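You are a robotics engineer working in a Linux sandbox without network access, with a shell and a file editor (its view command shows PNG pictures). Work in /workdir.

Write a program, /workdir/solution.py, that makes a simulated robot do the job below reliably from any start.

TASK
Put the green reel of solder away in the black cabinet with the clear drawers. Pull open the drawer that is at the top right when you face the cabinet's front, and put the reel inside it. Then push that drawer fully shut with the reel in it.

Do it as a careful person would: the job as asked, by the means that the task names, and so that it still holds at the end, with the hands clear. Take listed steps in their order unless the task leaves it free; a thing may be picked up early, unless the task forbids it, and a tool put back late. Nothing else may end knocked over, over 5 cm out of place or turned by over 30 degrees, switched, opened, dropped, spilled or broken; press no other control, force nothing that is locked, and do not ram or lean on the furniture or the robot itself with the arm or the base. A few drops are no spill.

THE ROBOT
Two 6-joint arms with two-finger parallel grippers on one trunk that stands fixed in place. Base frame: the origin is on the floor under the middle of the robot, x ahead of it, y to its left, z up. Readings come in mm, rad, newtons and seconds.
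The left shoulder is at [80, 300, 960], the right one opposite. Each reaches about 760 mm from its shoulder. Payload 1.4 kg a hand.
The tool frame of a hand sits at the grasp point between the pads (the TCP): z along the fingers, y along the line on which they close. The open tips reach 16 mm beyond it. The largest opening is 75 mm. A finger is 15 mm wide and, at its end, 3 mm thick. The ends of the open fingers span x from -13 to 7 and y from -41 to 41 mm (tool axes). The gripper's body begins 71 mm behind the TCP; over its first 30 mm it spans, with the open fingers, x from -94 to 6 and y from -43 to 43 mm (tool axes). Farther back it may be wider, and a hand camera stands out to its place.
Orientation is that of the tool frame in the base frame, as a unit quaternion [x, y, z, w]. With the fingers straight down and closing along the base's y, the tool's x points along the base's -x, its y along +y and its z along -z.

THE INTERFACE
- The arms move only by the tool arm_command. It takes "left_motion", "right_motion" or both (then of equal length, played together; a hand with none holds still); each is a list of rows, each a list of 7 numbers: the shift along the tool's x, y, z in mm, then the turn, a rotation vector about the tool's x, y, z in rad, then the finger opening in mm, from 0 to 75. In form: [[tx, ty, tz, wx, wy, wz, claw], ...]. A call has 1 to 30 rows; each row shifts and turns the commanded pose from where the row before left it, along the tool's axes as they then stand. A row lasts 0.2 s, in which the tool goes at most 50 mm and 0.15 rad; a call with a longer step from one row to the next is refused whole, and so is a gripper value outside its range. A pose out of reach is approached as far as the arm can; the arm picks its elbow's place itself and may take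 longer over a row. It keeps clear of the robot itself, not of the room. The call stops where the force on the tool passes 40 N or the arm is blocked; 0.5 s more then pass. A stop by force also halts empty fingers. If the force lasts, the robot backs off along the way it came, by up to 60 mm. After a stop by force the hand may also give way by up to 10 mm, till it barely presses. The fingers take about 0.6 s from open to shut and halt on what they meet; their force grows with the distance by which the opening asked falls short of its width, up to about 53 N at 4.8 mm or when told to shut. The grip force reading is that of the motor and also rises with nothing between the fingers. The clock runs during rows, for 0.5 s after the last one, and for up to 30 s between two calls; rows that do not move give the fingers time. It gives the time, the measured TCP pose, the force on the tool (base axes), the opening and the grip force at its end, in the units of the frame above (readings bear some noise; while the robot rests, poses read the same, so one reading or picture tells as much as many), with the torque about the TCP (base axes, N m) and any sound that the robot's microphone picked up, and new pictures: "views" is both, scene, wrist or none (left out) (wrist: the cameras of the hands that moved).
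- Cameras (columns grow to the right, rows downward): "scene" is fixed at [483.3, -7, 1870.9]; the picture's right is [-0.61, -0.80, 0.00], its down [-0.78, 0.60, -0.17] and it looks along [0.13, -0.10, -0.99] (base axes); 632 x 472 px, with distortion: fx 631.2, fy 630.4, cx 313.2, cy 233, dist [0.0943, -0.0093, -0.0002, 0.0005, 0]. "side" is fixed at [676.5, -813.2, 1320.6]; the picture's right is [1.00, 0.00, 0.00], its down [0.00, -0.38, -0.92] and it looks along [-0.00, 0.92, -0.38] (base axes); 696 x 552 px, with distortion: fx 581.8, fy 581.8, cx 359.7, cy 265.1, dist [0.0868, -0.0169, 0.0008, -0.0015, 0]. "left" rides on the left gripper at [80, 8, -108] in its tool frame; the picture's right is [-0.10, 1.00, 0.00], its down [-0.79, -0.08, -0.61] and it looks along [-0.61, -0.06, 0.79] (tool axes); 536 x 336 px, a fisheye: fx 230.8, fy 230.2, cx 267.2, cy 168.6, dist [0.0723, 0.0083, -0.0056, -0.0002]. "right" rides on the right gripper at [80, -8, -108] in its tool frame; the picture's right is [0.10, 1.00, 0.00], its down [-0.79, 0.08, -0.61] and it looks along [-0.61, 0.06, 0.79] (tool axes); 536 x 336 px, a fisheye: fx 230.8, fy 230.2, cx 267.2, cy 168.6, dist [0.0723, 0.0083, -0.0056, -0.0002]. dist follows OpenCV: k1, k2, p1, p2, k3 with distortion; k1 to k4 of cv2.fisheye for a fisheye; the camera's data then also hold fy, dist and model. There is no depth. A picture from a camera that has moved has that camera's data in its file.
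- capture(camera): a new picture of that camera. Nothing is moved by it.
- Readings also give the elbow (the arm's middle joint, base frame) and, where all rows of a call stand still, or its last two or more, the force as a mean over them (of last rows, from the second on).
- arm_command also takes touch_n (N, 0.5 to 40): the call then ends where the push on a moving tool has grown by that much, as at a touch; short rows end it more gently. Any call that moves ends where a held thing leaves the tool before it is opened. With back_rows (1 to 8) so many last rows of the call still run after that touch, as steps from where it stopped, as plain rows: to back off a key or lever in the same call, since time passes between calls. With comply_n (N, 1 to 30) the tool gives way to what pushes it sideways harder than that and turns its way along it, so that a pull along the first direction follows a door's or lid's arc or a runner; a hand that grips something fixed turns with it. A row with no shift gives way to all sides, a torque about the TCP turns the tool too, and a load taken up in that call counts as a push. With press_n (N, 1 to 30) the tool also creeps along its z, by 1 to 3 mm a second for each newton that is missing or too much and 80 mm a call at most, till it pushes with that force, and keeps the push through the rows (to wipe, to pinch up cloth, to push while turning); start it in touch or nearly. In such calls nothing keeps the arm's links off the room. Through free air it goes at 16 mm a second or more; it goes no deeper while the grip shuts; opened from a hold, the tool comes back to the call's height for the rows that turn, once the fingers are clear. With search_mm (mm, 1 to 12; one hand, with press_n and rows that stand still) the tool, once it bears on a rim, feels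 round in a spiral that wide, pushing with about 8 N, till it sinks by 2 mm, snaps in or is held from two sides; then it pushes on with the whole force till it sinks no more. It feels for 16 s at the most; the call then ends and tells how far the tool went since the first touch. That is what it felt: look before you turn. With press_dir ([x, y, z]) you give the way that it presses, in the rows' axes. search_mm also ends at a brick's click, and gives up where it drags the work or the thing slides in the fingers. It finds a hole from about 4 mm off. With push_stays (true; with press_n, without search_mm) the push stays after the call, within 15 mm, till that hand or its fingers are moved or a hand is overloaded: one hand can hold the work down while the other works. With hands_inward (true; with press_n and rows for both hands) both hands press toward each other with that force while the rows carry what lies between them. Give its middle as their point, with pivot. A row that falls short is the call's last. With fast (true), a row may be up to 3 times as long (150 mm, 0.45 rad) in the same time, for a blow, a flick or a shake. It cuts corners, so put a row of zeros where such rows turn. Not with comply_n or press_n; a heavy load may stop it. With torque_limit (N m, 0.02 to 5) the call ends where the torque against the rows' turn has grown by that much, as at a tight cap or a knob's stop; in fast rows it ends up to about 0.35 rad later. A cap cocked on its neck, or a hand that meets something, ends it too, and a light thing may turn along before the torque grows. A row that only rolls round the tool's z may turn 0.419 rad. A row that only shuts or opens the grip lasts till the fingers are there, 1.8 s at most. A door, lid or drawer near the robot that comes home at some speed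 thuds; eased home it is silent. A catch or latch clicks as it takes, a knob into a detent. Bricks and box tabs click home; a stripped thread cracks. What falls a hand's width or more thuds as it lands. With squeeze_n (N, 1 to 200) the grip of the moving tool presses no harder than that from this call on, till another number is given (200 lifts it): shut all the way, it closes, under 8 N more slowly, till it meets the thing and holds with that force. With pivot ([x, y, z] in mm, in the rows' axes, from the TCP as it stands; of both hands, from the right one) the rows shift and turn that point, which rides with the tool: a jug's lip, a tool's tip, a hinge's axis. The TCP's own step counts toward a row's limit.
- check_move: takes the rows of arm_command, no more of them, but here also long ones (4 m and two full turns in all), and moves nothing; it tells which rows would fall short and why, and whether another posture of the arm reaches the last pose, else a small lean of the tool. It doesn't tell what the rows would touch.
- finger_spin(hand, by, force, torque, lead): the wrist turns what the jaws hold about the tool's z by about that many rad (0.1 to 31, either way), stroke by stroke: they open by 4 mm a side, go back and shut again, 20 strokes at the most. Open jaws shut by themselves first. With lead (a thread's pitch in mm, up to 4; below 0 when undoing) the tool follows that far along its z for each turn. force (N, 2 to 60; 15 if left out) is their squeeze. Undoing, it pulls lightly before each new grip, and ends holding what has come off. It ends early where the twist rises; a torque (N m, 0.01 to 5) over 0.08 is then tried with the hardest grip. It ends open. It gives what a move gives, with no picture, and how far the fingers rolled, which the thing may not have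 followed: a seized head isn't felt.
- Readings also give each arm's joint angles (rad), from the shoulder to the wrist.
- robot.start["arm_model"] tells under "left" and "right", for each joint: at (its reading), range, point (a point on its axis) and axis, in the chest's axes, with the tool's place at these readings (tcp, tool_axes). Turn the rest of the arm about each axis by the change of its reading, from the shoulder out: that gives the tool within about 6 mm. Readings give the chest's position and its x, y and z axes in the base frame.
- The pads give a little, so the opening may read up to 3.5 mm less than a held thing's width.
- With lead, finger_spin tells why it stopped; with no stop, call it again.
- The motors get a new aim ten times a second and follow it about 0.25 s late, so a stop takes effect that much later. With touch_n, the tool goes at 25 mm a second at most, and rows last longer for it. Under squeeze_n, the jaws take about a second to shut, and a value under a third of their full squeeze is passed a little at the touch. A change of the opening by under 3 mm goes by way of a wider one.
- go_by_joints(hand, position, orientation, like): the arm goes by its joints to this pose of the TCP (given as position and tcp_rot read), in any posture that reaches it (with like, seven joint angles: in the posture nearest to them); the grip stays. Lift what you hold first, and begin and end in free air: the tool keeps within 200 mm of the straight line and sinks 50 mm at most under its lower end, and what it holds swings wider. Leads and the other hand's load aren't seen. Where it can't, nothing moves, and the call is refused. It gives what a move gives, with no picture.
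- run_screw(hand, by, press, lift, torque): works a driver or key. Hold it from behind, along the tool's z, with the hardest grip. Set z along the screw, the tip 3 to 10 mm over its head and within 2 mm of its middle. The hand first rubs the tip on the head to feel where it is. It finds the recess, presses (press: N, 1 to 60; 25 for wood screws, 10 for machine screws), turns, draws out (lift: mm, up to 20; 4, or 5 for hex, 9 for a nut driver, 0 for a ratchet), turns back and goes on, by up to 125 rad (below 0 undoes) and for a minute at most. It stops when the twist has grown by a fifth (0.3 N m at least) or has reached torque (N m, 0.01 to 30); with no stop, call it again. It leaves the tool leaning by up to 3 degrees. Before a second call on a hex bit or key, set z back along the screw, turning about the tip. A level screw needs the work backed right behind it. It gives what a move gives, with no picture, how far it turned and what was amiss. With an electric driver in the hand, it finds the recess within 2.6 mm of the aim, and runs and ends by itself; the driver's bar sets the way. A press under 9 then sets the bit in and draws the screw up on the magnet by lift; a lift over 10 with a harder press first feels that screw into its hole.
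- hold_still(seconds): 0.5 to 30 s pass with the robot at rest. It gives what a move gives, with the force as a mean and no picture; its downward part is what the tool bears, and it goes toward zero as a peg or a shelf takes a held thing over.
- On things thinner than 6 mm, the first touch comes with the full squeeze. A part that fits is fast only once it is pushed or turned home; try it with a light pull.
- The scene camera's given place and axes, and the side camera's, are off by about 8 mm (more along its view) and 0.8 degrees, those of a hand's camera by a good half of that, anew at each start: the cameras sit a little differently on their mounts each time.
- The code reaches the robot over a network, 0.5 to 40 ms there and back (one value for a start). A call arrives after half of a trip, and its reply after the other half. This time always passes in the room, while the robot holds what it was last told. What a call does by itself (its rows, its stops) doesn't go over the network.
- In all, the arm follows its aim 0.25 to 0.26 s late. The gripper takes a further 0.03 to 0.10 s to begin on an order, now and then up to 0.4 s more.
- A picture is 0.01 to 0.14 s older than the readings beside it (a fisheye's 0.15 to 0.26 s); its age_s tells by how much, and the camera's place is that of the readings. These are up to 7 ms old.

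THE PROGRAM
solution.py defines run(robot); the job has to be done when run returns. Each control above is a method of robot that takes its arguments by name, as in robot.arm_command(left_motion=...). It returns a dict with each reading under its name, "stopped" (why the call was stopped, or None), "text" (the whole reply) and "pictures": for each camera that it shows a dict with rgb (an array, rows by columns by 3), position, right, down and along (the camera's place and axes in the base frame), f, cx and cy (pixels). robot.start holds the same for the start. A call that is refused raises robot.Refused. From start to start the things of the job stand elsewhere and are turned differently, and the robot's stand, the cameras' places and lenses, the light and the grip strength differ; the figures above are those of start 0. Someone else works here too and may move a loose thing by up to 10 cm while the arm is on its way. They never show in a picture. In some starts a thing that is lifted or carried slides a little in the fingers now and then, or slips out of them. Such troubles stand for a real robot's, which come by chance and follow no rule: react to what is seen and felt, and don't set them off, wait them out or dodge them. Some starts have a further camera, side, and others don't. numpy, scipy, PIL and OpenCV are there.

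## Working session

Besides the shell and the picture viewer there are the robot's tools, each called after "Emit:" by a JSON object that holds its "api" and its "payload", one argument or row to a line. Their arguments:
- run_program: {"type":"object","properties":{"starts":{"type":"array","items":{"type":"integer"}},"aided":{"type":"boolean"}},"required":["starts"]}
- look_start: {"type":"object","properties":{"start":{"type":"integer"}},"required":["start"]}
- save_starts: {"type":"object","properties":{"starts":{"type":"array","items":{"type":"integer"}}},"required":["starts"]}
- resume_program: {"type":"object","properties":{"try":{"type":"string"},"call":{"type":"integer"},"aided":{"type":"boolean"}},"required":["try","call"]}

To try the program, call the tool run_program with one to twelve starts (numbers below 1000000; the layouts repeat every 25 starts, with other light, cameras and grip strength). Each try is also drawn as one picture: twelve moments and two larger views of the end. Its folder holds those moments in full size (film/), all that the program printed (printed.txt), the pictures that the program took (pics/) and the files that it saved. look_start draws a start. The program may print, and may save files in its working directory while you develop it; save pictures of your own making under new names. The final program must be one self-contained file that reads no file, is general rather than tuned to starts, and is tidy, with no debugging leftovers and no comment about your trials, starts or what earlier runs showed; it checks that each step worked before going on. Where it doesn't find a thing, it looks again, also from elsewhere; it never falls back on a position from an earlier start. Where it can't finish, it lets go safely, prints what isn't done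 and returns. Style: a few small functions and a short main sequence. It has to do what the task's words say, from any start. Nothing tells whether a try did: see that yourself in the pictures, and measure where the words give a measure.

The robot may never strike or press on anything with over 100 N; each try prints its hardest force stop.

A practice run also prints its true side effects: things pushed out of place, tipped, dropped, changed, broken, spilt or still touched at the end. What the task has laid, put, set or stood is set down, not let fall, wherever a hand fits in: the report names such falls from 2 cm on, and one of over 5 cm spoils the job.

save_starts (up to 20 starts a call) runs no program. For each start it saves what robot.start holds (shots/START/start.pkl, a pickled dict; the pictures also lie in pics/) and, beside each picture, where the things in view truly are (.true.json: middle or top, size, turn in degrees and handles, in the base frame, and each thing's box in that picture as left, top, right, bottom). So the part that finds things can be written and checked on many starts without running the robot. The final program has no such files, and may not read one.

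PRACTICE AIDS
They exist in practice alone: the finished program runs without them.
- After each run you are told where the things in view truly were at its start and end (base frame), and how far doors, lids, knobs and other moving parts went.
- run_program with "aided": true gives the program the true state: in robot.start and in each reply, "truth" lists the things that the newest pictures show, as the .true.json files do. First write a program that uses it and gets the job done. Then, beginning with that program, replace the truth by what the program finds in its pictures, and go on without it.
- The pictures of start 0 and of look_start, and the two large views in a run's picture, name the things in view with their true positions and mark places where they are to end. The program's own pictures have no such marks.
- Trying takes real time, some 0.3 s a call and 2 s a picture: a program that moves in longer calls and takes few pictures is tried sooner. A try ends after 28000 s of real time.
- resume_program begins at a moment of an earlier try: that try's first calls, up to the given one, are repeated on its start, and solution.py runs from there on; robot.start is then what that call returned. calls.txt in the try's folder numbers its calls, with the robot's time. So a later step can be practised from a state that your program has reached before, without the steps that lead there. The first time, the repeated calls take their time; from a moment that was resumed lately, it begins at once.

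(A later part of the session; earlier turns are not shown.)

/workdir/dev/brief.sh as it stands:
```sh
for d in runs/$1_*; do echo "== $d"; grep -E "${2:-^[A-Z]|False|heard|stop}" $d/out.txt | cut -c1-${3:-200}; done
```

```bash
cd /workdir; sh dev/brief.sh 022 '^(FELT|PU|LAID|PICK|STOW|Not|Done|locate|FOUND)|stop' 215 | sed 's/np.float64//g; s/array//g; s/ lag \[[^]]*\]//' | cut -c1-190
```

```text
== runs/022_start10
FOUND [-100.8 -106.1 -167.5] true (([ -98.4, -108.2, -181.5]), 0)
locate 6 True 0.46 0.48 shift [-9.5 13.7 -7.7] offset [-11.6  25.8 -23.9] twist [-4.8  3.5  1.4] p [ 605.5   34.9 1008. ]
locate 10 True 0.29 0.3 shift [20.4 15.3 -8.4] offset [  8.9  41.1 -32.3] twist [-6.9  3.3 -1.2] p [635.8  28.3 949. ]
FELT True [-19.8   6.3   6. ] [-13.5  90. ] e93 False
FELT True [-149.2    9.2    3.8] [-14.3  89.9] e102 False
PULLED True touch [-25.    3.2   6. ]
FOUND [-100.8 -106.1 -167.5] true (([ -98.4, -108.2, -181.5]), 0)
PICKED True
 t121.1 p [657.2 -36.5 954. ] [42. 50.] e31 miss [-2.4 -0.7 -1.9] f [12.  4.  1.] gap 52.7 | 122.8 ([665, -71, 940], 5) stopped in row 3 (right hand): the force on the tool passed its limit 
FELT True [-66.6  -1.6  17.3] [42.2 49.6] e31 (([-66.6,  -7.1,   4.5]), 5)
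LAID True
STOWED True (([-67.3,  -2.1, -15.5]), 0)
FELT True [-19.3  10.6   8. ] [-13.6  90.3] e91 False
PUSHED True
Done: the reel is in the top right drawer, and the drawer is shut.
== runs/022_start12
FOUND [-111.5 -120.1 -167.5] true (([-111.8, -118.8, -181.5]), 0)
locate 6 True 0.44 0.46 shift [-7.9  5.9 -3.1] offset [-24.6 -12.3  -1.1] twist [-1.2  1.4  0.6] p [ 596.4  -10.8 1025.2]
locate 10 True 0.31 0.31 shift [15.8  4.9  1.7] offset [-8.8 -7.4  0.7] twist [-1.2  3.  -0.6] p [619.5 -20.9 972.8]
FELT True [-10.7   4.4   3.4] [-15.1  90. ] e88 False
FELT True [-140.5    5.3    8.7] [-15.5  90. ] e99 False
PULLED True touch [-15.9   1.4   3.4]
FOUND [-111.5 -120.1 -167.5] true (([-111.8, -118.8, -181.5]), 0)
PICKED True
FELT True [-60.    6.9  10. ] [39.3 58.5] e50 (([-56.7,   4.2,  -0.5]), 12)
LAID True
STOWED True (([-55.3,   8.5, -15.5]), 0)
FELT True [-9.4  6.5  6.1] [-14.5  89.7] e88 False
PUSHED True
Done: the reel is in the top right drawer, and the drawer is shut.
== runs/022_start13
FOUND [-117.9 -107.2 -167.5] true (([-118. , -108. , -181.5]), 0)
locate 6 True 0.71 0.71 shift [-6.6 -5.5 -2.6] offset [-16.7   0.1  17.1] twist [ 0.3 -1.6 -0.2] p [ 621.9  -85.1 1017.8]
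locate 9 True 0.45 0.52 shift [-11.4  -2.5   3.2] offset [-28.   -2.4  20.3] twist [-0.3 -2.8 -0.5] p [634.  -84.1 969.4]
FELT True [-6.7  1.   4.6] [11.5 89.5] e31 False
 t51.8 p [760.8 -78.8 948. ] [11. 90.] e32 miss [-7.9  4.   2.5] f [-14.  -4.   2.] gap 6.8 | -0.0 ([669, -181, 754], 0) stopped in row 1 (right hand): the force on the tool passed its limit
FELT True [-141.9    3.5    7.5] [ 7.9 90. ] e93 False
PULLED True touch [-12.6  -0.3   4.7]
FOUND [-117.9 -107.2 -167.5] true (([-118. , -108. , -181.5]), 0)
PICKED False
FOUND [-117.9 -107.2 -167.5] true (([-119. , -108. , -181.5]), 0)
PICKED False
FOUND [-124.  -104.3 -167.5] true (([-123. , -106. , -181.5]), 0)
PICKED True
FELT True [-66.5   4.   29.4] [ 2.2 67.3] e41 (([-70. ,  -4. ,  18.5]), 15)
LAID True
STOWED True (([-64. ,  -2. , -15.5]), 0)
 t277.7 p [763.9 -80.7 954.7] [12. 90.] e30 miss [-6.5 -2.9  4.4] f [-16.  -6.   2.] gap 43.9 | -0.0 ([844, -75, 920], 0) stopped in row 10 (right hand): the force on the tool passed its lim
FELT True [-6.1  4.3 14.3] [12.3 90.4] e30 False
PUSHED True
FOUND [  39.    15.5 -167.5] true (([-10. ,  -2. , -15.5]), 0)
Not done: the reel is not in the drawer, and is out of sight or out of reach.
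== runs/022_start14
FOUND [-108.  -117.1 -167.5] true (([-107. , -120. , -181.5]), 0)
locate 6 True 0.74 0.74 shift [-4.2  3.7 -8. ] offset [-1.3 19.9 -2.4] twist [-4.3  2.1  0.9] p [ 633.4  -49.6 1009.9]
locate 10 True 0.48 0.49 shift [ 3.1 -0.3 -1.4] offset [ 1.8 19.6 -3.8] twist [-3.8  2.1  0.3] p [656.7 -56.7 960.6]
FELT True [-7.4  1.5  5.1] [ 7.2 90.2] e43 False
 t51.5 p [769.2 -55.2 946. ] [ 6. 91.] e42 miss [-6.1  0.1  4.4] f [2. 2. 0.] gap 9.0 | -0.0 ([680, -193, 754], 0) stopped in row 1 (right hand): the force on the tool passed its limit at 40
PULLED False touch [-13.4   0.8   5.1]
 t86.4 p [770.2 -55.9 933.5] [ 5. 89.] e39 miss [-6.  -4.2 -6.3] f [ 5.  3. -2.] gap 44.0 | -0.0 ([680, -193, 754], 0) stopped in row 10 (right hand): the force on the tool passed its limit 
FELT True [-7.6  0.4 -3. ] [ 4.8 89.5] e39 False
PUSHED True
locate 33 True 0.49 0.49 shift [ 1.8 -0.   1.1] offset [ 3.6 19.5 -2.7] twist [-3.8  2.7  0.4] p [654.5 -56.3 961.4]
FELT True [-6.   1.6  3.1] [ 7.1 89.2] e43 False
FELT True [-134.5    8.1    9.2] [11.3 89.4] e99 False
PULLED True touch [-12.    0.9   3.2]
FOUND [-108.  -117.1 -167.5] true (([-107. , -120. , -181.5]), 0)
PICKED True
FELT True [-66.    0.8  28.7] [ 3.7 63.2] e44 (([-73. ,   0. ,  11.5]), 11)
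LAID True
STOWED True (([-79. ,   6. , -15.5]), 0)
FELT True [-5.3  7.   5.8] [ 7.6 90.2] e41 False
PUSHED True
Done: the reel is in the top right drawer, and the drawer is shut.
== runs/022_start15
FOUND [-128.8 -121.8 -167.5] true (([-132. , -124. , -181.5]), 0)
locate 6 True 0.72 0.74 shift [-5.7 -3.6 -3.9] offset [-3.1 -6.9 32.6] twist [-1.7 -1.7 -0.7] p [ 636.1  -87.7 1032.5]
locate 9 True 0.48 0.49 shift [-6.6 -6.5  3.8] offset [ -9.7 -13.4  36.4] twist [-1.  -1.3 -1.1] p [650.9 -94.5 986.6]
FELT True [-5.5  1.7  1.5] [ 9.  90.5] e28 False
 t51.1 p [775.3 -86.4 972.3] [ 8. 93.] e29 miss [-6.9  2.   9.7] f [-6. -1.  2.] gap 23.4 | -0.0 ([655, -197, 754], 0) stopped in row 1 (right hand): the force on the tool passed its limit a
PULLED False touch [-11.4   0.8   1.4]
FELT True [ -4.1   3.4 -12.5] [ 9.6 88.4] e25 False
PUSHED True
locate 32 True 0.54 0.54 shift [-5.5  0.6 -1.2] offset [-15.2 -12.8  35.1] twist [-1.  -2.4 -1.4] p [648.4 -88.2 981.7]
FELT True [-10.6   3.7   0.2] [ 8.4 90.1] e26 False
FELT True [-141.8    8.7    8. ] [ 8.7 89.8] e93 False
PULLED True touch [-16.5   2.8   0.2]
FOUND [-128.8 -121.8 -167.5] true (([-132. , -124. , -181.5]), 0)
PICKED False
FOUND [-197.9 -104.3 -167.5] true (([-202. , -107. , -181.5]), 0)
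PICKED False
FOUND [-197.9 -104.3 -167.5] true (([-202. , -107. , -181.5]), 0)
PICKED True
FELT True [-68.1   2.6  27.6] [ 2.9 65.8] e41 (([-73. ,  -1. ,  13.5]), 15)
LAID True
STOWED True (([-65. ,   0. , -15.5]), 0)
FELT True [-9.8  4.1 -2.8] [ 9.1 89.7] e27 False
PUSHED True
Done: the reel is in the top right drawer, and the drawer is shut.
== runs/022_start16
FOUND [-130.9 -141.1 -167.5] true (([-128.1, -143.5, -181.5]), 0)
locate 6 True 0.53 0.53 shift [ 1.2 18.2 -4. ] offset [-13.5  22.7 -18.9] twist [-3.6  2.3  0.3] p [ 608.5   25.8 1006.3]
locate 10 True 0.28 0.29 shift [ 8.7 -1.6 -4. ] offset [ -4.8  21.1 -22.9] twist [-3.4  3.7 -0.4] p [616.4  -1.7 951.2]
FELT True [-9.3  6.5  5.4] [-13.5  89.9] e88 False
FELT True [-139.8   12.3    7.8] [-14.2  89.8] e98 False
PULLED True touch [-14.4   3.4   5.4]
FOUND [-130.9 -141.1 -167.5] true (([-128.1, -143.5, -181.5]), 0)
PICKED True
FELT True [-61.2   6.6  12.3] [40.5 54.5] e49 (([-58.8,   2.1,  -2.5]), 14)
LAID True
STOWED True (([-58.8,   3.5, -15.5]), 0)
FELT True [-8.8 10.4  3.1] [-13.4  89.8] e87 False
PUSHED True
Done: the reel is in the top right drawer, and the drawer is shut.
== runs/022_start26
FOUND [-100.2 -104.  -167.5] true (([-103. , -107. , -181.5]), 0)
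locate 6 True 0.74 0.75 shift [-6.5  7.6 -6.8] offset [  5.5  -7.2 -11.4] twist [-3.2  2.5  0.6] p [ 636.7 -173.9 1002. ]
locate 9 True 0.46 0.46 shift [ 5.6 -0.1  0.4] offset [ 11.   -7.3 -11. ] twist [-3.2  2.9  0.2] p [ 665.  -183.9  954.2]
FELT True [-5.9 -0.5  4. ] [ 2.6 89.8] e63 False
FELT True [-133.     3.6    9.3] [ 5.3 89.8] e110 False
PULLED True touch [-11.8  -0.8   4. ]
FOUND [-100.2 -104.  -167.5] true (([-103. , -107. , -181.5]), 0)
PICKED True
FELT True [-68.7   0.5  24.1] [ 4.  53.1] e42 (([-73. ,  -1. ,   7.5]), 11)
LAID True
STOWED True (([-71. ,  -1. , -15.5]), 0)
FELT True [-4.9 -1.   6.4] [ 1.9 90. ] e63 False
PUSHED True
Done: the reel is in the top right drawer, and the drawer is shut.
== runs/022_start36
FOUND [-122.1  -99.3 -167.5] true (([-127. , -104. , -181.5]), 0)
locate 6 True 0.72 0.74 shift [-5.3  3.3 -3.2] offset [ 0.5 15.2 16.6] twist [-0.2 -0.5 -1.2] p [ 636.7 -158.4 1021.4]
locate 9 True 0.44 0.45 shift [-6.  -6.4 -1. ] offset [-5.5  8.8 15.6] twist [ 0.3 -1.4  0.4] p [ 651.4 -169.9  969.7]
FELT True [-8.4  2.2  5.3] [ 2.7 90.2] e56 False
FELT True [-137.     7.5    6.8] [ 5.9 90. ] e106 False
PULLED True touch [-14.4   1.9   5.3]
FOUND [-122.1  -99.3 -167.5] true (([-127. , -104. , -181.5]), 0)
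PICKED True
FELT True [-66.8   3.2  23.5] [ 2.8 57.1] e43 (([-75. ,  -1. ,   4.5]), 7)
LAID True
STOWED True (([-74. ,   0. , -15.5]), 0)
 t190.1 p [ 772.2 -166.4  953.1] [ 1. 90.] e56 miss [-7.2 -3.4  0.9] f [-3. -0.  2.] gap 43.8 | -0.0 ([835, -173, 920], 0) stopped in row 9 (right hand): the force on the tool passed its lim
FELT True [-9.5 -0.8  8.6] [ 1.2 90.5] e56 False
PUSHED True
Done: the reel is in the top right drawer, and the drawer is shut.
```

```bash
cd /workdir; sed 's/np.float64//g; s/array//g' runs/022_start13/out.txt | cut -c1-235 | sed -n '7,75p'; echo; sed 's/np.float64//g; s/array//g' runs/022_start13/out.txt | cut -c1-235 | tail -16
```

```text
 t28.0 p [ 609.9  -81.8 1052.3] [ 8. 91.] e100 miss [-0.8 -0.7  1.9] lag [-0.2  0.6  0.5 -0.5 -0.5 -0.2] f [-0.  1.  3.] gap 75.2 | 0.0 ([669, -181, 754], 0) 
 t32.0 p [645.3 -81.6 966.2] [ 8. 90.] e93 miss [-0.4  0.1  0.8] lag [-0.2  0.9 -0.6 -0.6 -0.3 -0. ] f [-5. -3.  2.] gap 75.2 | 0.0 ([669, -181, 754], 0) 
locate 9 True 0.45 0.52 shift [-11.4  -2.5   3.2] offset [-28.   -2.4  20.3] twist [-0.3 -2.8 -0.5] p [634.  -84.1 969.4]
 t37.2 p [705.3 -82.5 946.4] [ 8. 90.] e66 miss [-0.5  0.1  0.5] lag [-0.3  0.9 -0.7  0.5 -0.7  0.5] f [-6. -3.  2.] gap 43.9 | 0.0 ([669, -181, 754], 0) 
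 t40.6 p [746.2 -82.4 945.5] [ 8. 90.] e42 miss [ 0.4  0.9 -0.4] lag [-0.3  0.6 -0.2  0.3 -0.5  0.5] f [-8. -3.  2.] gap 43.9 | 0.0 ([669, -181, 754], 0) 
 t43.2 p [752.  -82.  944.9] [ 8. 90.] e37 miss [-0.2  0.5 -0.6] lag [-0.3  0.8 -0.4  0.2 -0.7  0.4] f [-15.  -7.   3.] gap 43.9 | 0.0 ([669, -181, 754], 0) 
 t45.6 p [759.  -83.8 947.5] [ 8. 90.] e30 miss [ 1.  -1.2  2. ] lag [-0.2  0.7 -0.1 -0.  -0.4  0.1] f [-2. -1.  2.] gap 43.9 | 0.0 ([669, -181, 754], 0) 
 t48.1 p [762.7 -82.8 948.5] [10. 92.] e27 miss [-2.3 -0.1  3. ] lag [-0.9 -0.1  1.   0.6 -3.1  0.1] f [ 4.  4. -1.] gap 43.8 | -0.0 ([669, -181, 754], 0) 
 t50.9 p [763.2 -83.9 945.1] [12. 90.] e31 miss [-5.5 -1.1 -0.4] lag [-1.7  0.4 -2.8  2.5 -6.7  0.2] f [-32.  -6.   3.] gap 43.7 | -0.0 ([669, -181, 754], 0) 
FELT True [-6.7  1.   4.6] [11.5 89.5] e31 False
 t51.8 p [760.8 -78.8 948. ] [11. 90.] e32 miss [-7.9  4.   2.5] lag [0. 0. 0. 0. 0. 0.] f [-14.  -4.   2.] gap 6.8 | -0.0 ([669, -181, 754], 0) stopped in row 1 (right hand): the force on the tool passed its limit at 40 N (the reading
 t56.0 p [650.8 -78.7 946.9] [12. 90.] e89 miss [2.6 3.3 1.8] lag [ 0.9 -0.5  0.1  0.1  4.9  0.4] f [ 7.  2. -0.] gap 2.7 | 103.6 ([669, -181, 754], 0) 
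 t58.8 p [644.6 -78.1 946.9] [ 8. 90.] e88 miss [-0.2  0.5  0. ] lag [ 1.  -0.3 -1.   0.7  5.3  0.6] f [ 0. -2. -0.] gap 2.8 | 109.3 ([669, -181, 754], 0) 
 t61.2 p [639.1 -78.2 947.2] [ 8. 90.] e90 miss [0.5 0.3 0.3] lag [ 1.  -0.4  0.1 -0.3  5.4  1. ] f [5. 1. 0.] gap 2.7 | 114.6 ([669, -181, 754], 0) 
 t63.6 p [632.5 -78.2 947.2] [ 8. 90.] e92 miss [-0.6  0.2  0.3] lag [ 1.  -0.3 -0.1 -0.3  5.4  1.2] f [ 5.  0. -0.] gap 2.7 | 121.3 ([669, -181, 754], 0) 
 t66.0 p [628.5 -78.4 947.3] [ 8. 90.] e93 miss [ 2.  -0.1  0.4] lag [ 1.  -0.7  0.8 -0.7  5.2  1.3] f [ 8.  3. -1.] gap 2.7 | 124.8 ([669, -181, 754], 0) 
 t68.4 p [628.  -78.7 947.9] [ 8. 90.] e93 miss [ 5.5 -0.5  1. ] lag [ 1.3 -1.3  2.3 -1.5  5.5  1.6] f [22.  9.  0.] gap 2.7 | 124.8 ([669, -181, 754], 0) 
FELT True [-141.9    3.5    7.5] [ 7.9 90. ] e93 False
 t70.1 p [619.4 -89.1 940.2] [ 5. 89.] e96 miss [ -3.1 -10.9  -6.7] lag [ 1.2 -0.4 -0.4 -0.7  3.   0.5] f [ 4.  1. -0.] gap 43.3 | 124.8 ([669, -181, 754], 0) 
 t73.3 p [586.  -80.5 944.8] [ 8. 90.] e105 miss [ 0.2  0.1 -1.1] lag [ 1.2 -0.8 -0.2 -0.6  2.3 -0.3] f [ 3.  2. -3.] gap 43.3 | 124.8 ([669, -181, 754], 0) 
 t77.5 p [ 586.1  -81.5 1051.9] [ 8. 90.] e103 miss [ 0.3 -0.9  1.5] lag [ 1.1 -0.7 -0.9  0.2  2.  -0.7] f [ 0. -1. -3.] gap 43.3 | 124.8 ([669, -181, 754], 0) 
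PULLED True touch [-12.6  -0.3   4.7]
 t84.0 p [ 443.3 -406.1 1042.4] [-0. 49.] e105 miss [13.3 -6.1 -2.6] lag [ 0.7 -2.8  2.5 -0.5  1.2  1.8] f [-3.  2. -2.] gap 69.6 | 124.8 ([669, -181, 754], 0) 
FOUND [-117.9 -107.2 -167.5] true (([-118. , -108. , -181.5]), 0)
PLAN (([60.6, 52. ]), ([ -68.8, -121.9,  135. ]), 21, 38)
 t91.5 p [ 585.8 -313.6 1059.9] [61. 68.] e28 miss [1.  1.5 9.3] lag [  0.5  -8.3  16.1 -10.4  -0.3   2.6] f [ 5. -2.  3.] gap 69.6 | 124.8 ([669, -181, 754], 0) 
 t96.1 p [ 570.7 -311.5  911. ] [60. 53.] e66 miss [-14.1   3.6   0.4] lag [ 0.6 -2.8  6.4 -4.9  1.   2.1] f [-0. -1.  2.] gap 69.6 | 124.8 ([669, -181, 754], 0) 
reel 30 True 0.84 0.84 shift [ -2.5 -16.6  12.8] offset [-19.1 -16.4  29.9] twist [-3.5 -1.9 -0.1] p [ 568.3 -328.   923.8]
 t100.7 p [ 620.2 -254.6  847.2] [60. 52.] e56 miss [ 0.9 -0.6  4. ] lag [ 0.7 -2.2  5.4 -5.   0.9  2.2] f [-7.  0. -0.] gap 69.6 | 124.8 ([669, -181, 754], 0) 
reel 32 True 0.86 0.86 shift [-1.1 -1.7 -8.9] offset [-20.2 -18.2  20.9] twist [-2.7 -2.1 -0.1] p [ 619.1 -256.4  838.2]
 t104.4 p [ 641.7 -213.9  801.1] [61. 52.] e45 miss [0.4 1.2 1.2] lag [ 0.6 -2.6  6.3 -5.2  1.2  2. ] f [-6.  0.  2.] gap 69.6 | 124.8 ([669, -181, 754], 0) 
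reel 34 True 0.77 0.86 shift [ 0.1  3.8 -6.4] offset [-20.  -14.4  14.5] twist [-0.8 -3.4 -0.2] p [ 641.9 -210.1  794.7]
 t107.5 p [ 657.4 -192.6  774.6] [61. 53.] e16 miss [ 3.7  0.5 -1. ] lag [  0.7  -8.9  18.9 -11.4   1.3   1.8] f [ 1. -1.  1.] gap 69.6 | 124.8 ([669, -181, 754], 0) 
reel 36 False 0.02 0.86 shift [0. 0. 0.] offset [-20.  -14.4  14.5] twist [-0.8 -3.4 -0.2] p [ 657.4 -192.6  774.6]
 t109.2 p [ 665.2 -190.6  789.7] [60. 54.] e16 miss [11.5  2.5 14.1] lag [ 0.5 -7.4 18.3 -9.8  1.7  1.7] f [-4. -1.  4.] gap 69.6 | 124.8 ([669, -181, 754], 0) 
 t114.4 p [ 574.9 -315.1  894.7] [63. 48.] e50 miss [-10.   -0.  -15.9] lag [ 0.1 -5.1  7.4 -4.8 -0.1  1.8] f [12. -2.  0.] gap 69.6 | 124.8 ([668, -181, 754], 0) 
 t119.4 p [ 588.2 -315.4 1055.8] [61. 69.] e35 miss [ 3.3 -0.3  5.2] lag [ 0.1 -7.  11.9 -7.9  0.1  2.8] f [-8.  5. -3.] gap 69.6 | 124.8 ([668, -181, 754], 0) 
PICKED False
 t125.1 p [ 414.8 -396.6 1017.3] [ 1. 51.] e118 miss [-15.2   3.4 -27.7] lag [ 1.2 -3.6  2.8  0.3  2.1  1.8] f [ 3. -1.  1.] gap 69.6 | 124.8 ([668, -181, 754], 0) 
 t128.3 p [ 430.3 -401.  1041.9] [ 0. 49.] e108 miss [ 0.3 -1.  -3.1] lag [ 1.4 -2.8  2.4 -0.3  1.9  1.3] f [-3.  0. -2.] gap 69.6 | 124.8 ([668, -181, 754], 0) 
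FOUND [-117.9 -107.2 -167.5] true (([-119. , -108. , -181.5]), 0)
PLAN (([60.6, 52. ]), ([ -68.8, -121.9,  135. ]), 21, 38)
 t135.7 p [ 586.6 -310.8 1064.7] [61. 68.] e26 miss [ 1.8  4.3 14.1] lag [  0.6  -8.6  17.7 -11.   -0.    2.4] f [ 3. -1.  3.] gap 69.6 | 124.8 ([668, -181, 754], 0) 
 t140.6 p [ 568.3 -311.3  905.1] [60. 52.] e66 miss [-16.5   3.8  -5.5] lag [ 0.6 -2.7  6.1 -4.6  0.8  2.3] f [-1.  0.  2.] gap 69.6 | 124.8 ([668, -181, 754], 0) 
reel 45 True 0.82 0.86 shift [ -2.3 -17.2  13.4] offset [-18.9 -17.1  30.5] twist [-3.6 -2.  -0.1] p [ 566.1 -328.5  918.5]
 t145.1 p [ 619.1 -254.1  847.4] [61. 52.] e56 miss [-0.2 -0.   4.3] lag [ 0.6 -2.5  5.9 -5.8  1.   2.3] f [-6. -1.  1.] gap 69.6 | 124.8 ([668, -181, 754], 0) 
reel 47 True 0.93 0.93 shift [ -0.5   0.4 -12.5] offset [-19.4 -16.7  18. ] twist [-1.8 -2.9 -0.2] p [ 618.6 -253.7  834.9]
 t149.1 p [ 641.2 -213.5  800.8] [61. 52.] e43 miss [-0.1  1.6  0.9] lag [ 0.7 -2.3  5.5 -4.3  1.4  1.7] f [-15.   0.   2.] gap 69.6 | 124.8 ([668, -181, 754], 0) 
reel 49 True 0.79 0.93 shift [ 0.9  2.1 -3. ] offset [-18.5 -14.6  15. ] twist [-0.7 -2.6 -0.2] p [ 642.1 -211.4  797.8]
 t152.4 p [ 660.7 -193.   778.7] [60. 53.] e27 miss [7.  0.1 3.1] lag [ 0.6 -4.9 11.1 -6.3  1.4  1.6] f [-1.  1.  1.] gap 69.6 | 124.8 ([668, -181, 754], 0) 
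 t155.0 p [ 647.9 -193.6  772.6] [61. 51.] e38 miss [-5.8 -0.5 -3. ] lag [ 0.7 -3.8  6.3 -4.5  1.2  1.6] f [-10.   0.  -0.] gap 69.6 | 124.8 ([664, -179, 754], 0) 
reel 52 False 0.46 0.93 shift [0. 0. 0.] offset [-18.5 -14.6  15. ] twist [-0.7 -2.6 -0.2] p [ 647.9 -193.6  772.6]
 t156.7 p [ 650.1 -193.5  776. ] [60. 52.] e38 miss [-3.6 -0.4  0.4] lag [ 0.7 -3.6  6.5 -4.3  1.2  1.6] f [-6. -0.  0.] gap 69.6 | 124.8 ([664, -179, 754], 0) 
 t161.7 p [ 584.4 -313.9  902.6] [62. 51.] e53 miss [-0.5  1.2 -8. ] lag [ 0.1 -5.2  7.3 -4.9  0.   1.8] f [10. -2. -0.] gap 69.6 | 124.8 ([664, -179, 754], 0) 
 t166.6 p [ 587.2 -315.  1057.8] [61. 68.] e33 miss [2.3 0.1 7.2] lag [ -0.   -8.3  14.8 -10.   -0.1   3.2] f [ 1. -0. -0.] gap 69.6 | 124.8 ([664, -179, 754], 0) 
PICKED False
 t172.2 p [ 414.3 -394.6 1012.3] [ 1. 52.] e120 miss [-15.7   5.4 -32.7] lag [ 0.9 -4.   3.1  0.   2.1  1.8] f [ 2.  0. -0.] gap 69.6 | 124.8 ([664, -179, 754], 0) 
 t175.4 p [ 430.3 -400.8 1042.9] [-0. 50.] e108 miss [ 0.3 -0.8 -2.1] lag [ 1.2 -2.7  2.1  0.2  1.9  1. ] f [-3.  1. -3.] gap 69.6 | 124.8 ([664, -179, 754], 0) 
FOUND [-124.  -104.3 -167.5] true (([-123. , -106. , -181.5]), 0)
PLAN (([60.9, 52. ]), ([ -68. , -122.4,  135. ]), 18, 43)
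 t182.9 p [ 581.2 -310.3 1057.2] [62. 66.] e26 miss [1.5 2.2 6.6] lag [  0.4  -9.8  18.2 -11.6  -0.2   2.7] f [ 5. -2.  3.] gap 69.6 | 124.8 ([664, -179, 754], 0) 
 t187.6 p [ 564.3 -308.   911.8] [60. 53.] e69 miss [-15.4   4.5   1.2] lag [ 0.6 -2.8  6.  -4.3  1.   2.1] f [-2.  1.  2.] gap 69.6 | 124.8 ([664, -179, 754], 0) 
reel 61 True 0.8 0.93 shift [ -3.4 -15.5  11.1] offset [-20.  -15.4  28.2] twist [-3.2 -2.2 -0.1] p [ 561.  -323.5  922.9]
 t192.1 p [ 614.3 -253.   847.2] [61. 52.] e57 miss [ 0.6 -1.6  4.1] lag [ 0.7 -2.6  5.7 -5.1  0.9  2.2] f [-8.  0. -0.] gap 69.6 | 124.8 ([664, -179, 754], 0) 
reel 63 True 0.88 0.93 shift [ 0.1 -0.7 -9.6] offset [-20.  -16.1  18.6] twist [-1.8 -2.5 -0.2] p [ 614.3 -253.7  837.6]
 t195.8 p [ 638.1 -210.7  804.1] [61. 53.] e47 miss [2.7 1.5 4.2] lag [ 0.6 -2.6  6.4 -5.2  1.2  1.9] f [-5. -0.  2.] gap 69.6 | 124.8 ([664, -179, 754], 0) 
reel 65 True 0.86 0.93 shift [ 0.9  3.8 -4.8] offset [-19.1 -12.3  13.8] twist [-0.1 -2.5 -0.2] p [ 639.  -206.9  799.3]
 t199.1 p [ 647.7 -190.5  773.8] [62. 52.] e35 miss [-0.  -0.4 -1.8] lag [ 0.8 -4.   8.9 -5.9  1.6  1.8] f [-5. -1.  1.] gap 69.6 | 124.8 ([664, -179, 754], 0) 
reel 67 True 0.77 0.88 shift [-2.5 -0.5 -0.2] offset [-21.6 -12.7  13.6] twist [ 0.3 -4.4 -0.2] p [ 645.2 -190.9  773.6]

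 t262.9 p [605.2 -79.  945.7] [ 8. 90.] e100 miss [-0.6  1.9 -0.2] lag [ 0.6  0.5 -0.3  0.1  1.8 -0.4] f [-6. -4.  4.] gap 43.9 | 122.5 ([723, -75, 920], 0) 
 t267.6 p [753.  -77.5 950.3] [ 8. 91.] e34 miss [1.8 6.2 5.2] lag [ 0.1 -1.4  4.2 -2.2  0.9 -0.2] f [2. 2. 1.] gap 43.9 | 5.1 ([840, -75, 920], 0) 
 t270.0 p [758.3 -78.  939.9] [ 9. 89.] e28 miss [ -0.7  -0.4 -10.4] lag [ 0.2 -2.7  4.3 -2.6  0.8 -0.2] f [ 4.  1. -2.] gap 43.9 | -0.0 ([844, -75, 920], 0) heard: click 
 t272.6 p [762.6 -77.2 951.7] [12. 90.] e29 miss [-1.7  0.5  1.4] lag [-0.2 -3.3  3.9 -3.3 -0.6 -0.2] f [-7. -1. -0.] gap 43.8 | -0.0 ([844, -75, 920], 0) 
 t275.4 p [764.4 -77.3 949.9] [13. 90.] e28 miss [-4.2  0.5 -0.4] lag [-1.3 -2.2  4.3 -3.  -5.   0.3] f [-20.  -2.   2.] gap 43.8 | -0.0 ([844, -75, 920], 0) 
 t277.7 p [763.9 -80.7 954.7] [12. 90.] e30 miss [-6.5 -2.9  4.4] lag [0. 0. 0. 0. 0. 0.] f [-16.  -6.   2.] gap 43.9 | -0.0 ([844, -75, 920], 0) stopped in row 10 (right hand): the force on the tool passed its limit at 42 N (the readi
FELT True [-6.1  4.3 14.3] [12.3 90.4] e30 False
 t282.6 p [587.1 -86.3 939.1] [10. 89.] e107 miss [ 1.3 -5.7 -6.8] lag [ 1.4 -0.6 -0.8 -0.5  3.4 -0.1] f [ 2.  0. -3.] gap 43.9 | 67.5 ([777, -75, 920], 0) 
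 t286.9 p [ 586.7  -80.1 1050.9] [ 8. 90.] e103 miss [0.9 0.5 0.5] lag [ 1.4 -0.5 -1.3 -0.2  3.6 -0.6] f [-1. -2. -4.] gap 43.9 | 67.5 ([777, -75, 920], 0) 
PUSHED True
 t293.4 p [ 451.  -408.9 1044.2] [-2. 50.] e100 miss [21.  -8.9 -0.8] lag [ 0.6 -3.9  3.8 -0.7  1.4  2.3] f [-4.  3. -1.] gap 70.0 | 67.5 ([777, -75, 920], 0) 
FOUND [  39.    15.5 -167.5] true (([-10. ,  -2. , -15.5]), 0)
PLAN None
PLAN (([50.6, 52. ]), ([ -88.9, -108.1,  135. ]), 15, 44)
 t300.2 p [ 430.2 -402.7 1047.3] [ 0. 50.] e105 miss [ 0.2 -2.7  2.3] lag [ 1.  -5.1  4.7 -1.3  1.8  2.5] f [ 3. -1.  1.] gap 70.0 | 67.5 ([777, -75, 920], 0) 
Not done: the reel is not in the drawer, and is out of sight or out of reach.
```

```bash
cd /workdir; sed 's/np.float64//g; s/array//g' runs/022_start15/out.txt | cut -c1-235 | sed -n '8,36p'; echo;  sed 's/np.float64//g; s/array//g' runs/022_start15/out.txt | cut -c1-235 | tail -16
```

```text
 t32.6 p [657.5 -88.  982.8] [ 8. 90.] e93 miss [-1.1  0.1  0.8] lag [-0.4  0.8 -0.6 -0.2 -0.6  0.2] f [-5. -2.  2.] gap 75.2 | 0.0 ([655, -197, 754], 0) 
locate 9 True 0.48 0.49 shift [-6.6 -6.5  3.8] offset [ -9.7 -13.4  36.4] twist [-1.  -1.3 -1.1] p [650.9 -94.5 986.6]
 t37.6 p [718.9 -88.8 962.4] [ 8. 90.] e68 miss [ 0.3 -0.2 -0.1] lag [-0.4  1.  -0.6  0.  -0.6 -0.5] f [-7. -2.  2.] gap 44.1 | 0.0 ([655, -197, 754], 0) 
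 t40.8 p [758.2 -88.2 962.6] [ 8. 90.] e46 miss [-0.4  0.6  0.1] lag [-0.4  1.1 -0.8  0.4 -0.4 -0.5] f [-9. -4.  3.] gap 44.1 | 0.0 ([655, -197, 754], 0) 
 t43.1 p [764.4 -88.9 961.7] [ 8. 90.] e41 miss [ 0.2 -0.7 -0.9] lag [-0.3  0.9 -0.8  0.6 -0.1 -0.3] f [-8. -3.  2.] gap 44.1 | 0.0 ([655, -197, 754], 0) 
 t45.5 p [771.4 -88.3 962.9] [ 8. 90.] e34 miss [ 1.  -0.   0.3] lag [-0.2  0.5  0.2 -0.1 -0.1 -0.1] f [-8. -2.  2.] gap 44.1 | 0.0 ([655, -197, 754], 0) 
 t47.9 p [776.2 -87.6 962.7] [ 8. 90.] e27 miss [-1.2  0.7  0.1] lag [-0.5  0.2  1.2 -1.2 -1.3  0.1] f [-5. -1.  1.] gap 44.2 | -0.0 ([655, -197, 754], 0) 
 t50.2 p [777.2 -88.2 958.4] [ 9. 90.] e28 miss [-5.   0.2 -4.2] lag [-1.4  0.2 -0.4  0.1 -4.8  0.4] f [-22.  -4.   2.] gap 44.1 | -0.0 ([655, -197, 754], 0) 
FELT True [-5.5  1.7  1.5] [ 9.  90.5] e28 False
 t51.1 p [775.3 -86.4 972.3] [ 8. 93.] e29 miss [-6.9  2.   9.7] lag [0. 0. 0. 0. 0. 0.] f [-6. -1.  2.] gap 23.4 | -0.0 ([655, -197, 754], 0) stopped in row 1 (right hand): the force on the tool passed its limit at 40 N (the readings 
 t52.6 p [774.5 -86.3 980.6] [ 8. 94.] e29 miss [-7.7  2.1 18. ] lag [-0.1  0.4 -0.4  1.7 -0.3  0.5] f [-4. -0.  0.] gap 43.4 | -0.0 ([655, -197, 754], 0) 
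 t57.5 p [603.2 -92.9 943.5] [ 9. 86.] e107 miss [  4.6  -5.1 -19. ] lag [ 1.2 -0.3 -0.3 -3.2  2.2 -0.3] f [ 4.  0. -3.] gap 43.3 | 16.5 ([655, -197, 754], 0) 
 t61.9 p [ 602.9  -85.  1066.8] [ 8. 90.] e103 miss [ 4.3  2.8 -0.2] lag [ 1.2 -1.3  0.6 -3.1  2.  -1.5] f [ 0. -1. -3.] gap 43.3 | 16.5 ([655, -197, 754], 0) 
PULLED False touch [-11.4   0.8   1.4]
 t64.4 p [ 598.3  -86.8 1070.3] [ 8. 90.] e104 miss [-0.3  1.   3.3] lag [ 1.  -1.   1.7 -4.4  1.6 -1.3] f [0. 0. 1.] gap 43.3 | 16.5 ([655, -197, 754], 0) 
 t68.6 p [592.1 -91.3 961. ] [ 8. 90.] e109 miss [-6.5 -3.5 -1.5] lag [ 0.7  1.4 -1.2 -3.8  1.6 -0.9] f [-3. -3.  3.] gap 43.3 | 16.5 ([655, -197, 754], 0) 
 t71.6 p [617.3 -84.5 963. ] [ 8. 90.] e101 miss [-1.3  3.4  0.5] lag [ 0.4  1.2 -1.1 -2.5  1.2 -0.6] f [-3. -0.  1.] gap 43.3 | 16.5 ([655, -197, 754], 0) 
 t76.3 p [764.3 -84.8 953.8] [ 8. 91.] e39 miss [-0.9  3.3 -4.6] lag [ 0.   0.1 -0.5 -1.4  0.9 -0.3] f [-8. -1.  2.] gap 43.3 | 9.8 ([655, -197, 754], 0) 
 t78.7 p [769.9 -84.4 952.6] [ 8. 90.] e34 miss [-0.4  0.4 -1.2] lag [ 0.1  0.3 -0.9 -1.6  1.1 -0.3] f [-8. -2.  2.] gap 43.3 | 4.8 ([655, -197, 754], 0) 
 t81.0 p [775.9 -85.2 953.7] [ 7. 90.] e23 miss [ 0.  -0.3 -0.1] lag [-0.3 -2.1  4.2 -5.1 -0.8 -0.3] f [4. 3. 0.] gap 43.3 | -0.0 ([655, -197, 754], 0) heard: click 
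 t83.4 p [775.8 -87.1 945.7] [ 9. 90.] e28 miss [-6.1 -2.2 -8.1] lag [-0.9 -0.2 -1.4 -1.8 -4.2 -0.5] f [-12.   0.   1.] gap 43.6 | 0.1 ([655, -197, 754], 0) 
 t86.0 p [778.6 -86.6 944.6] [10. 88.] e25 miss [-3.2 -1.7 -9.2] lag [-1.8 -3.1  0.8 -3.5 -8.2 -0.1] f [-27.  -2.   1.] gap 43.6 | -0.0 ([655, -197, 754], 0) 
FELT True [ -4.1   3.4 -12.5] [ 9.6 88.4] e25 False
 t90.8 p [612.9 -83.2 979.3] [14. 92.] e106 miss [14.3  4.6 16.8] lag [ 1.  -0.7  0.1 -3.2  2.  -0.6] f [-0.  0. -0.] gap 43.6 | 74.7 ([655, -197, 754], 0) 
 t94.8 p [ 602.2  -87.2 1068.5] [ 8. 90.] e103 miss [3.6 0.6 1.5] lag [ 1.3 -1.   0.3 -2.9  2.3 -1.2] f [ 1. -0. -3.] gap 43.6 | 74.7 ([655, -197, 754], 0) 
PUSHED True
 t97.8 p [ 621.7  -84.1 1066.2] [ 8. 90.] e98 miss [-1.9  3.8 -0.8] lag [ 0.5  0.2  0.5 -3.   1.2 -1.3] f [-3. -1.  1.] gap 74.3 | 74.7 ([655, -197, 754], 0) 
 t101.8 p [653.9 -88.8 983. ] [ 8. 90.] e92 miss [-4.7 -0.6  1. ] lag [ 0.3  1.1 -1.  -3.1  0.8 -0.9] f [-4. -2.  2.] gap 74.3 | 74.7 ([655, -197, 754], 0) 
locate 32 True 0.54 0.54 shift [-5.5  0.6 -1.2] offset [-15.2 -12.8  35.1] twist [-1.  -2.4 -1.4] p [648.4 -88.2 981.7]

SHOWS True
STOWED True (([-65. ,   0. , -15.5]), 0)
 t293.3 p [ 596.5  -88.8 1067.2] [ 7. 90.] e103 miss [-2.1 -1.   0.3] lag [-0.2  0.8 -1.  -0.6 -0.2 -1.2] f [-4. -3.  0.] gap 44.1 | 123.9 ([722, -73, 920], 0) 
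 t297.5 p [597.3 -87.1 962.1] [ 8. 90.] e106 miss [-1.3  0.7 -0.3] lag [-0.5  0.8 -1.3 -0.2 -0.1 -1.2] f [-3. -2.  2.] gap 44.1 | 123.9 ([722, -73, 920], 0) 
 t300.4 p [617.2 -85.  963.8] [ 8. 90.] e100 miss [-1.4  2.9  1.4] lag [-0.8  0.9 -1.4  0.9 -0.2 -1. ] f [-4. -2.  2.] gap 44.1 | 123.9 ([722, -73, 920], 0) 
 t305.1 p [758.  -84.7 956.9] [ 8. 90.] e41 miss [-2.1  1.4 -0.2] lag [-1.1  1.4 -2.8  1.8 -0.4 -1. ] f [-18.  -7.   4.] gap 44.1 | 11.0 ([835, -73, 920], 0) 
 t307.4 p [763.7 -85.1 956.7] [ 8. 90.] e36 miss [-0.3 -0.4 -0.2] lag [-1.   2.  -3.8  2.2  0.1 -0.7] f [-8. -2.  2.] gap 44.1 | 5.7 ([840, -73, 920], 0) 
 t309.8 p [769.  -86.4 955. ] [ 8. 90.] e30 miss [-0.7 -1.6 -1.9] lag [-0.9  2.6 -5.1  2.5  0.2 -0.8] f [ 6.  4. -2.] gap 44.1 | 0.3 ([846, -73, 920], 0) heard: click 
 t312.2 p [771.4 -85.7 953.4] [ 9. 90.] e27 miss [-3.6 -0.9 -3.5] lag [-1.6  1.6 -4.5  2.3 -3.4 -0.7] f [-11.  -2.   1.] gap 44.1 | -0.0 ([846, -73, 920], 0) 
 t314.7 p [772.9 -85.9 954.2] [ 9. 90.] e27 miss [-4.5 -1.1 -2.7] lag [-2.7 -0.2 -3.9  2.5 -8.2 -0.6] f [-10.   1.  -3.] gap 44.1 | -0.0 ([846, -73, 920], 0) 
FELT True [-9.8  4.1 -2.8] [ 9.1 89.7] e27 False
 t319.6 p [619.  -77.  964.8] [14. 90.] e102 miss [20.4 10.8  2.4] lag [-0.4 -0.9 -0.3 -0.3  0.6 -0.8] f [ 4.  2. -3.] gap 44.3 | 11.8 ([836, -73, 920], 0) 
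 t323.8 p [ 599.5  -89.2 1068. ] [ 8. 90.] e103 miss [ 0.9 -1.4  1.1] lag [-0.1 -0.9 -1.   0.4  0.8 -1. ] f [ 0. -0. -4.] gap 44.3 | 11.8 ([836, -73, 920], 0) 
PUSHED True
 t330.3 p [ 433.1 -401.4 1040.5] [-0. 50.] e112 miss [ 3.1 -1.4 -4.5] lag [-0.6 -0.4 -0.9  0.8  0.1  0.1] f [-2.  2. -2.] gap 70.2 | 11.8 ([836, -73, 920], 0) 
Done: the reel is in the top right drawer, and the drawer is shut.
```

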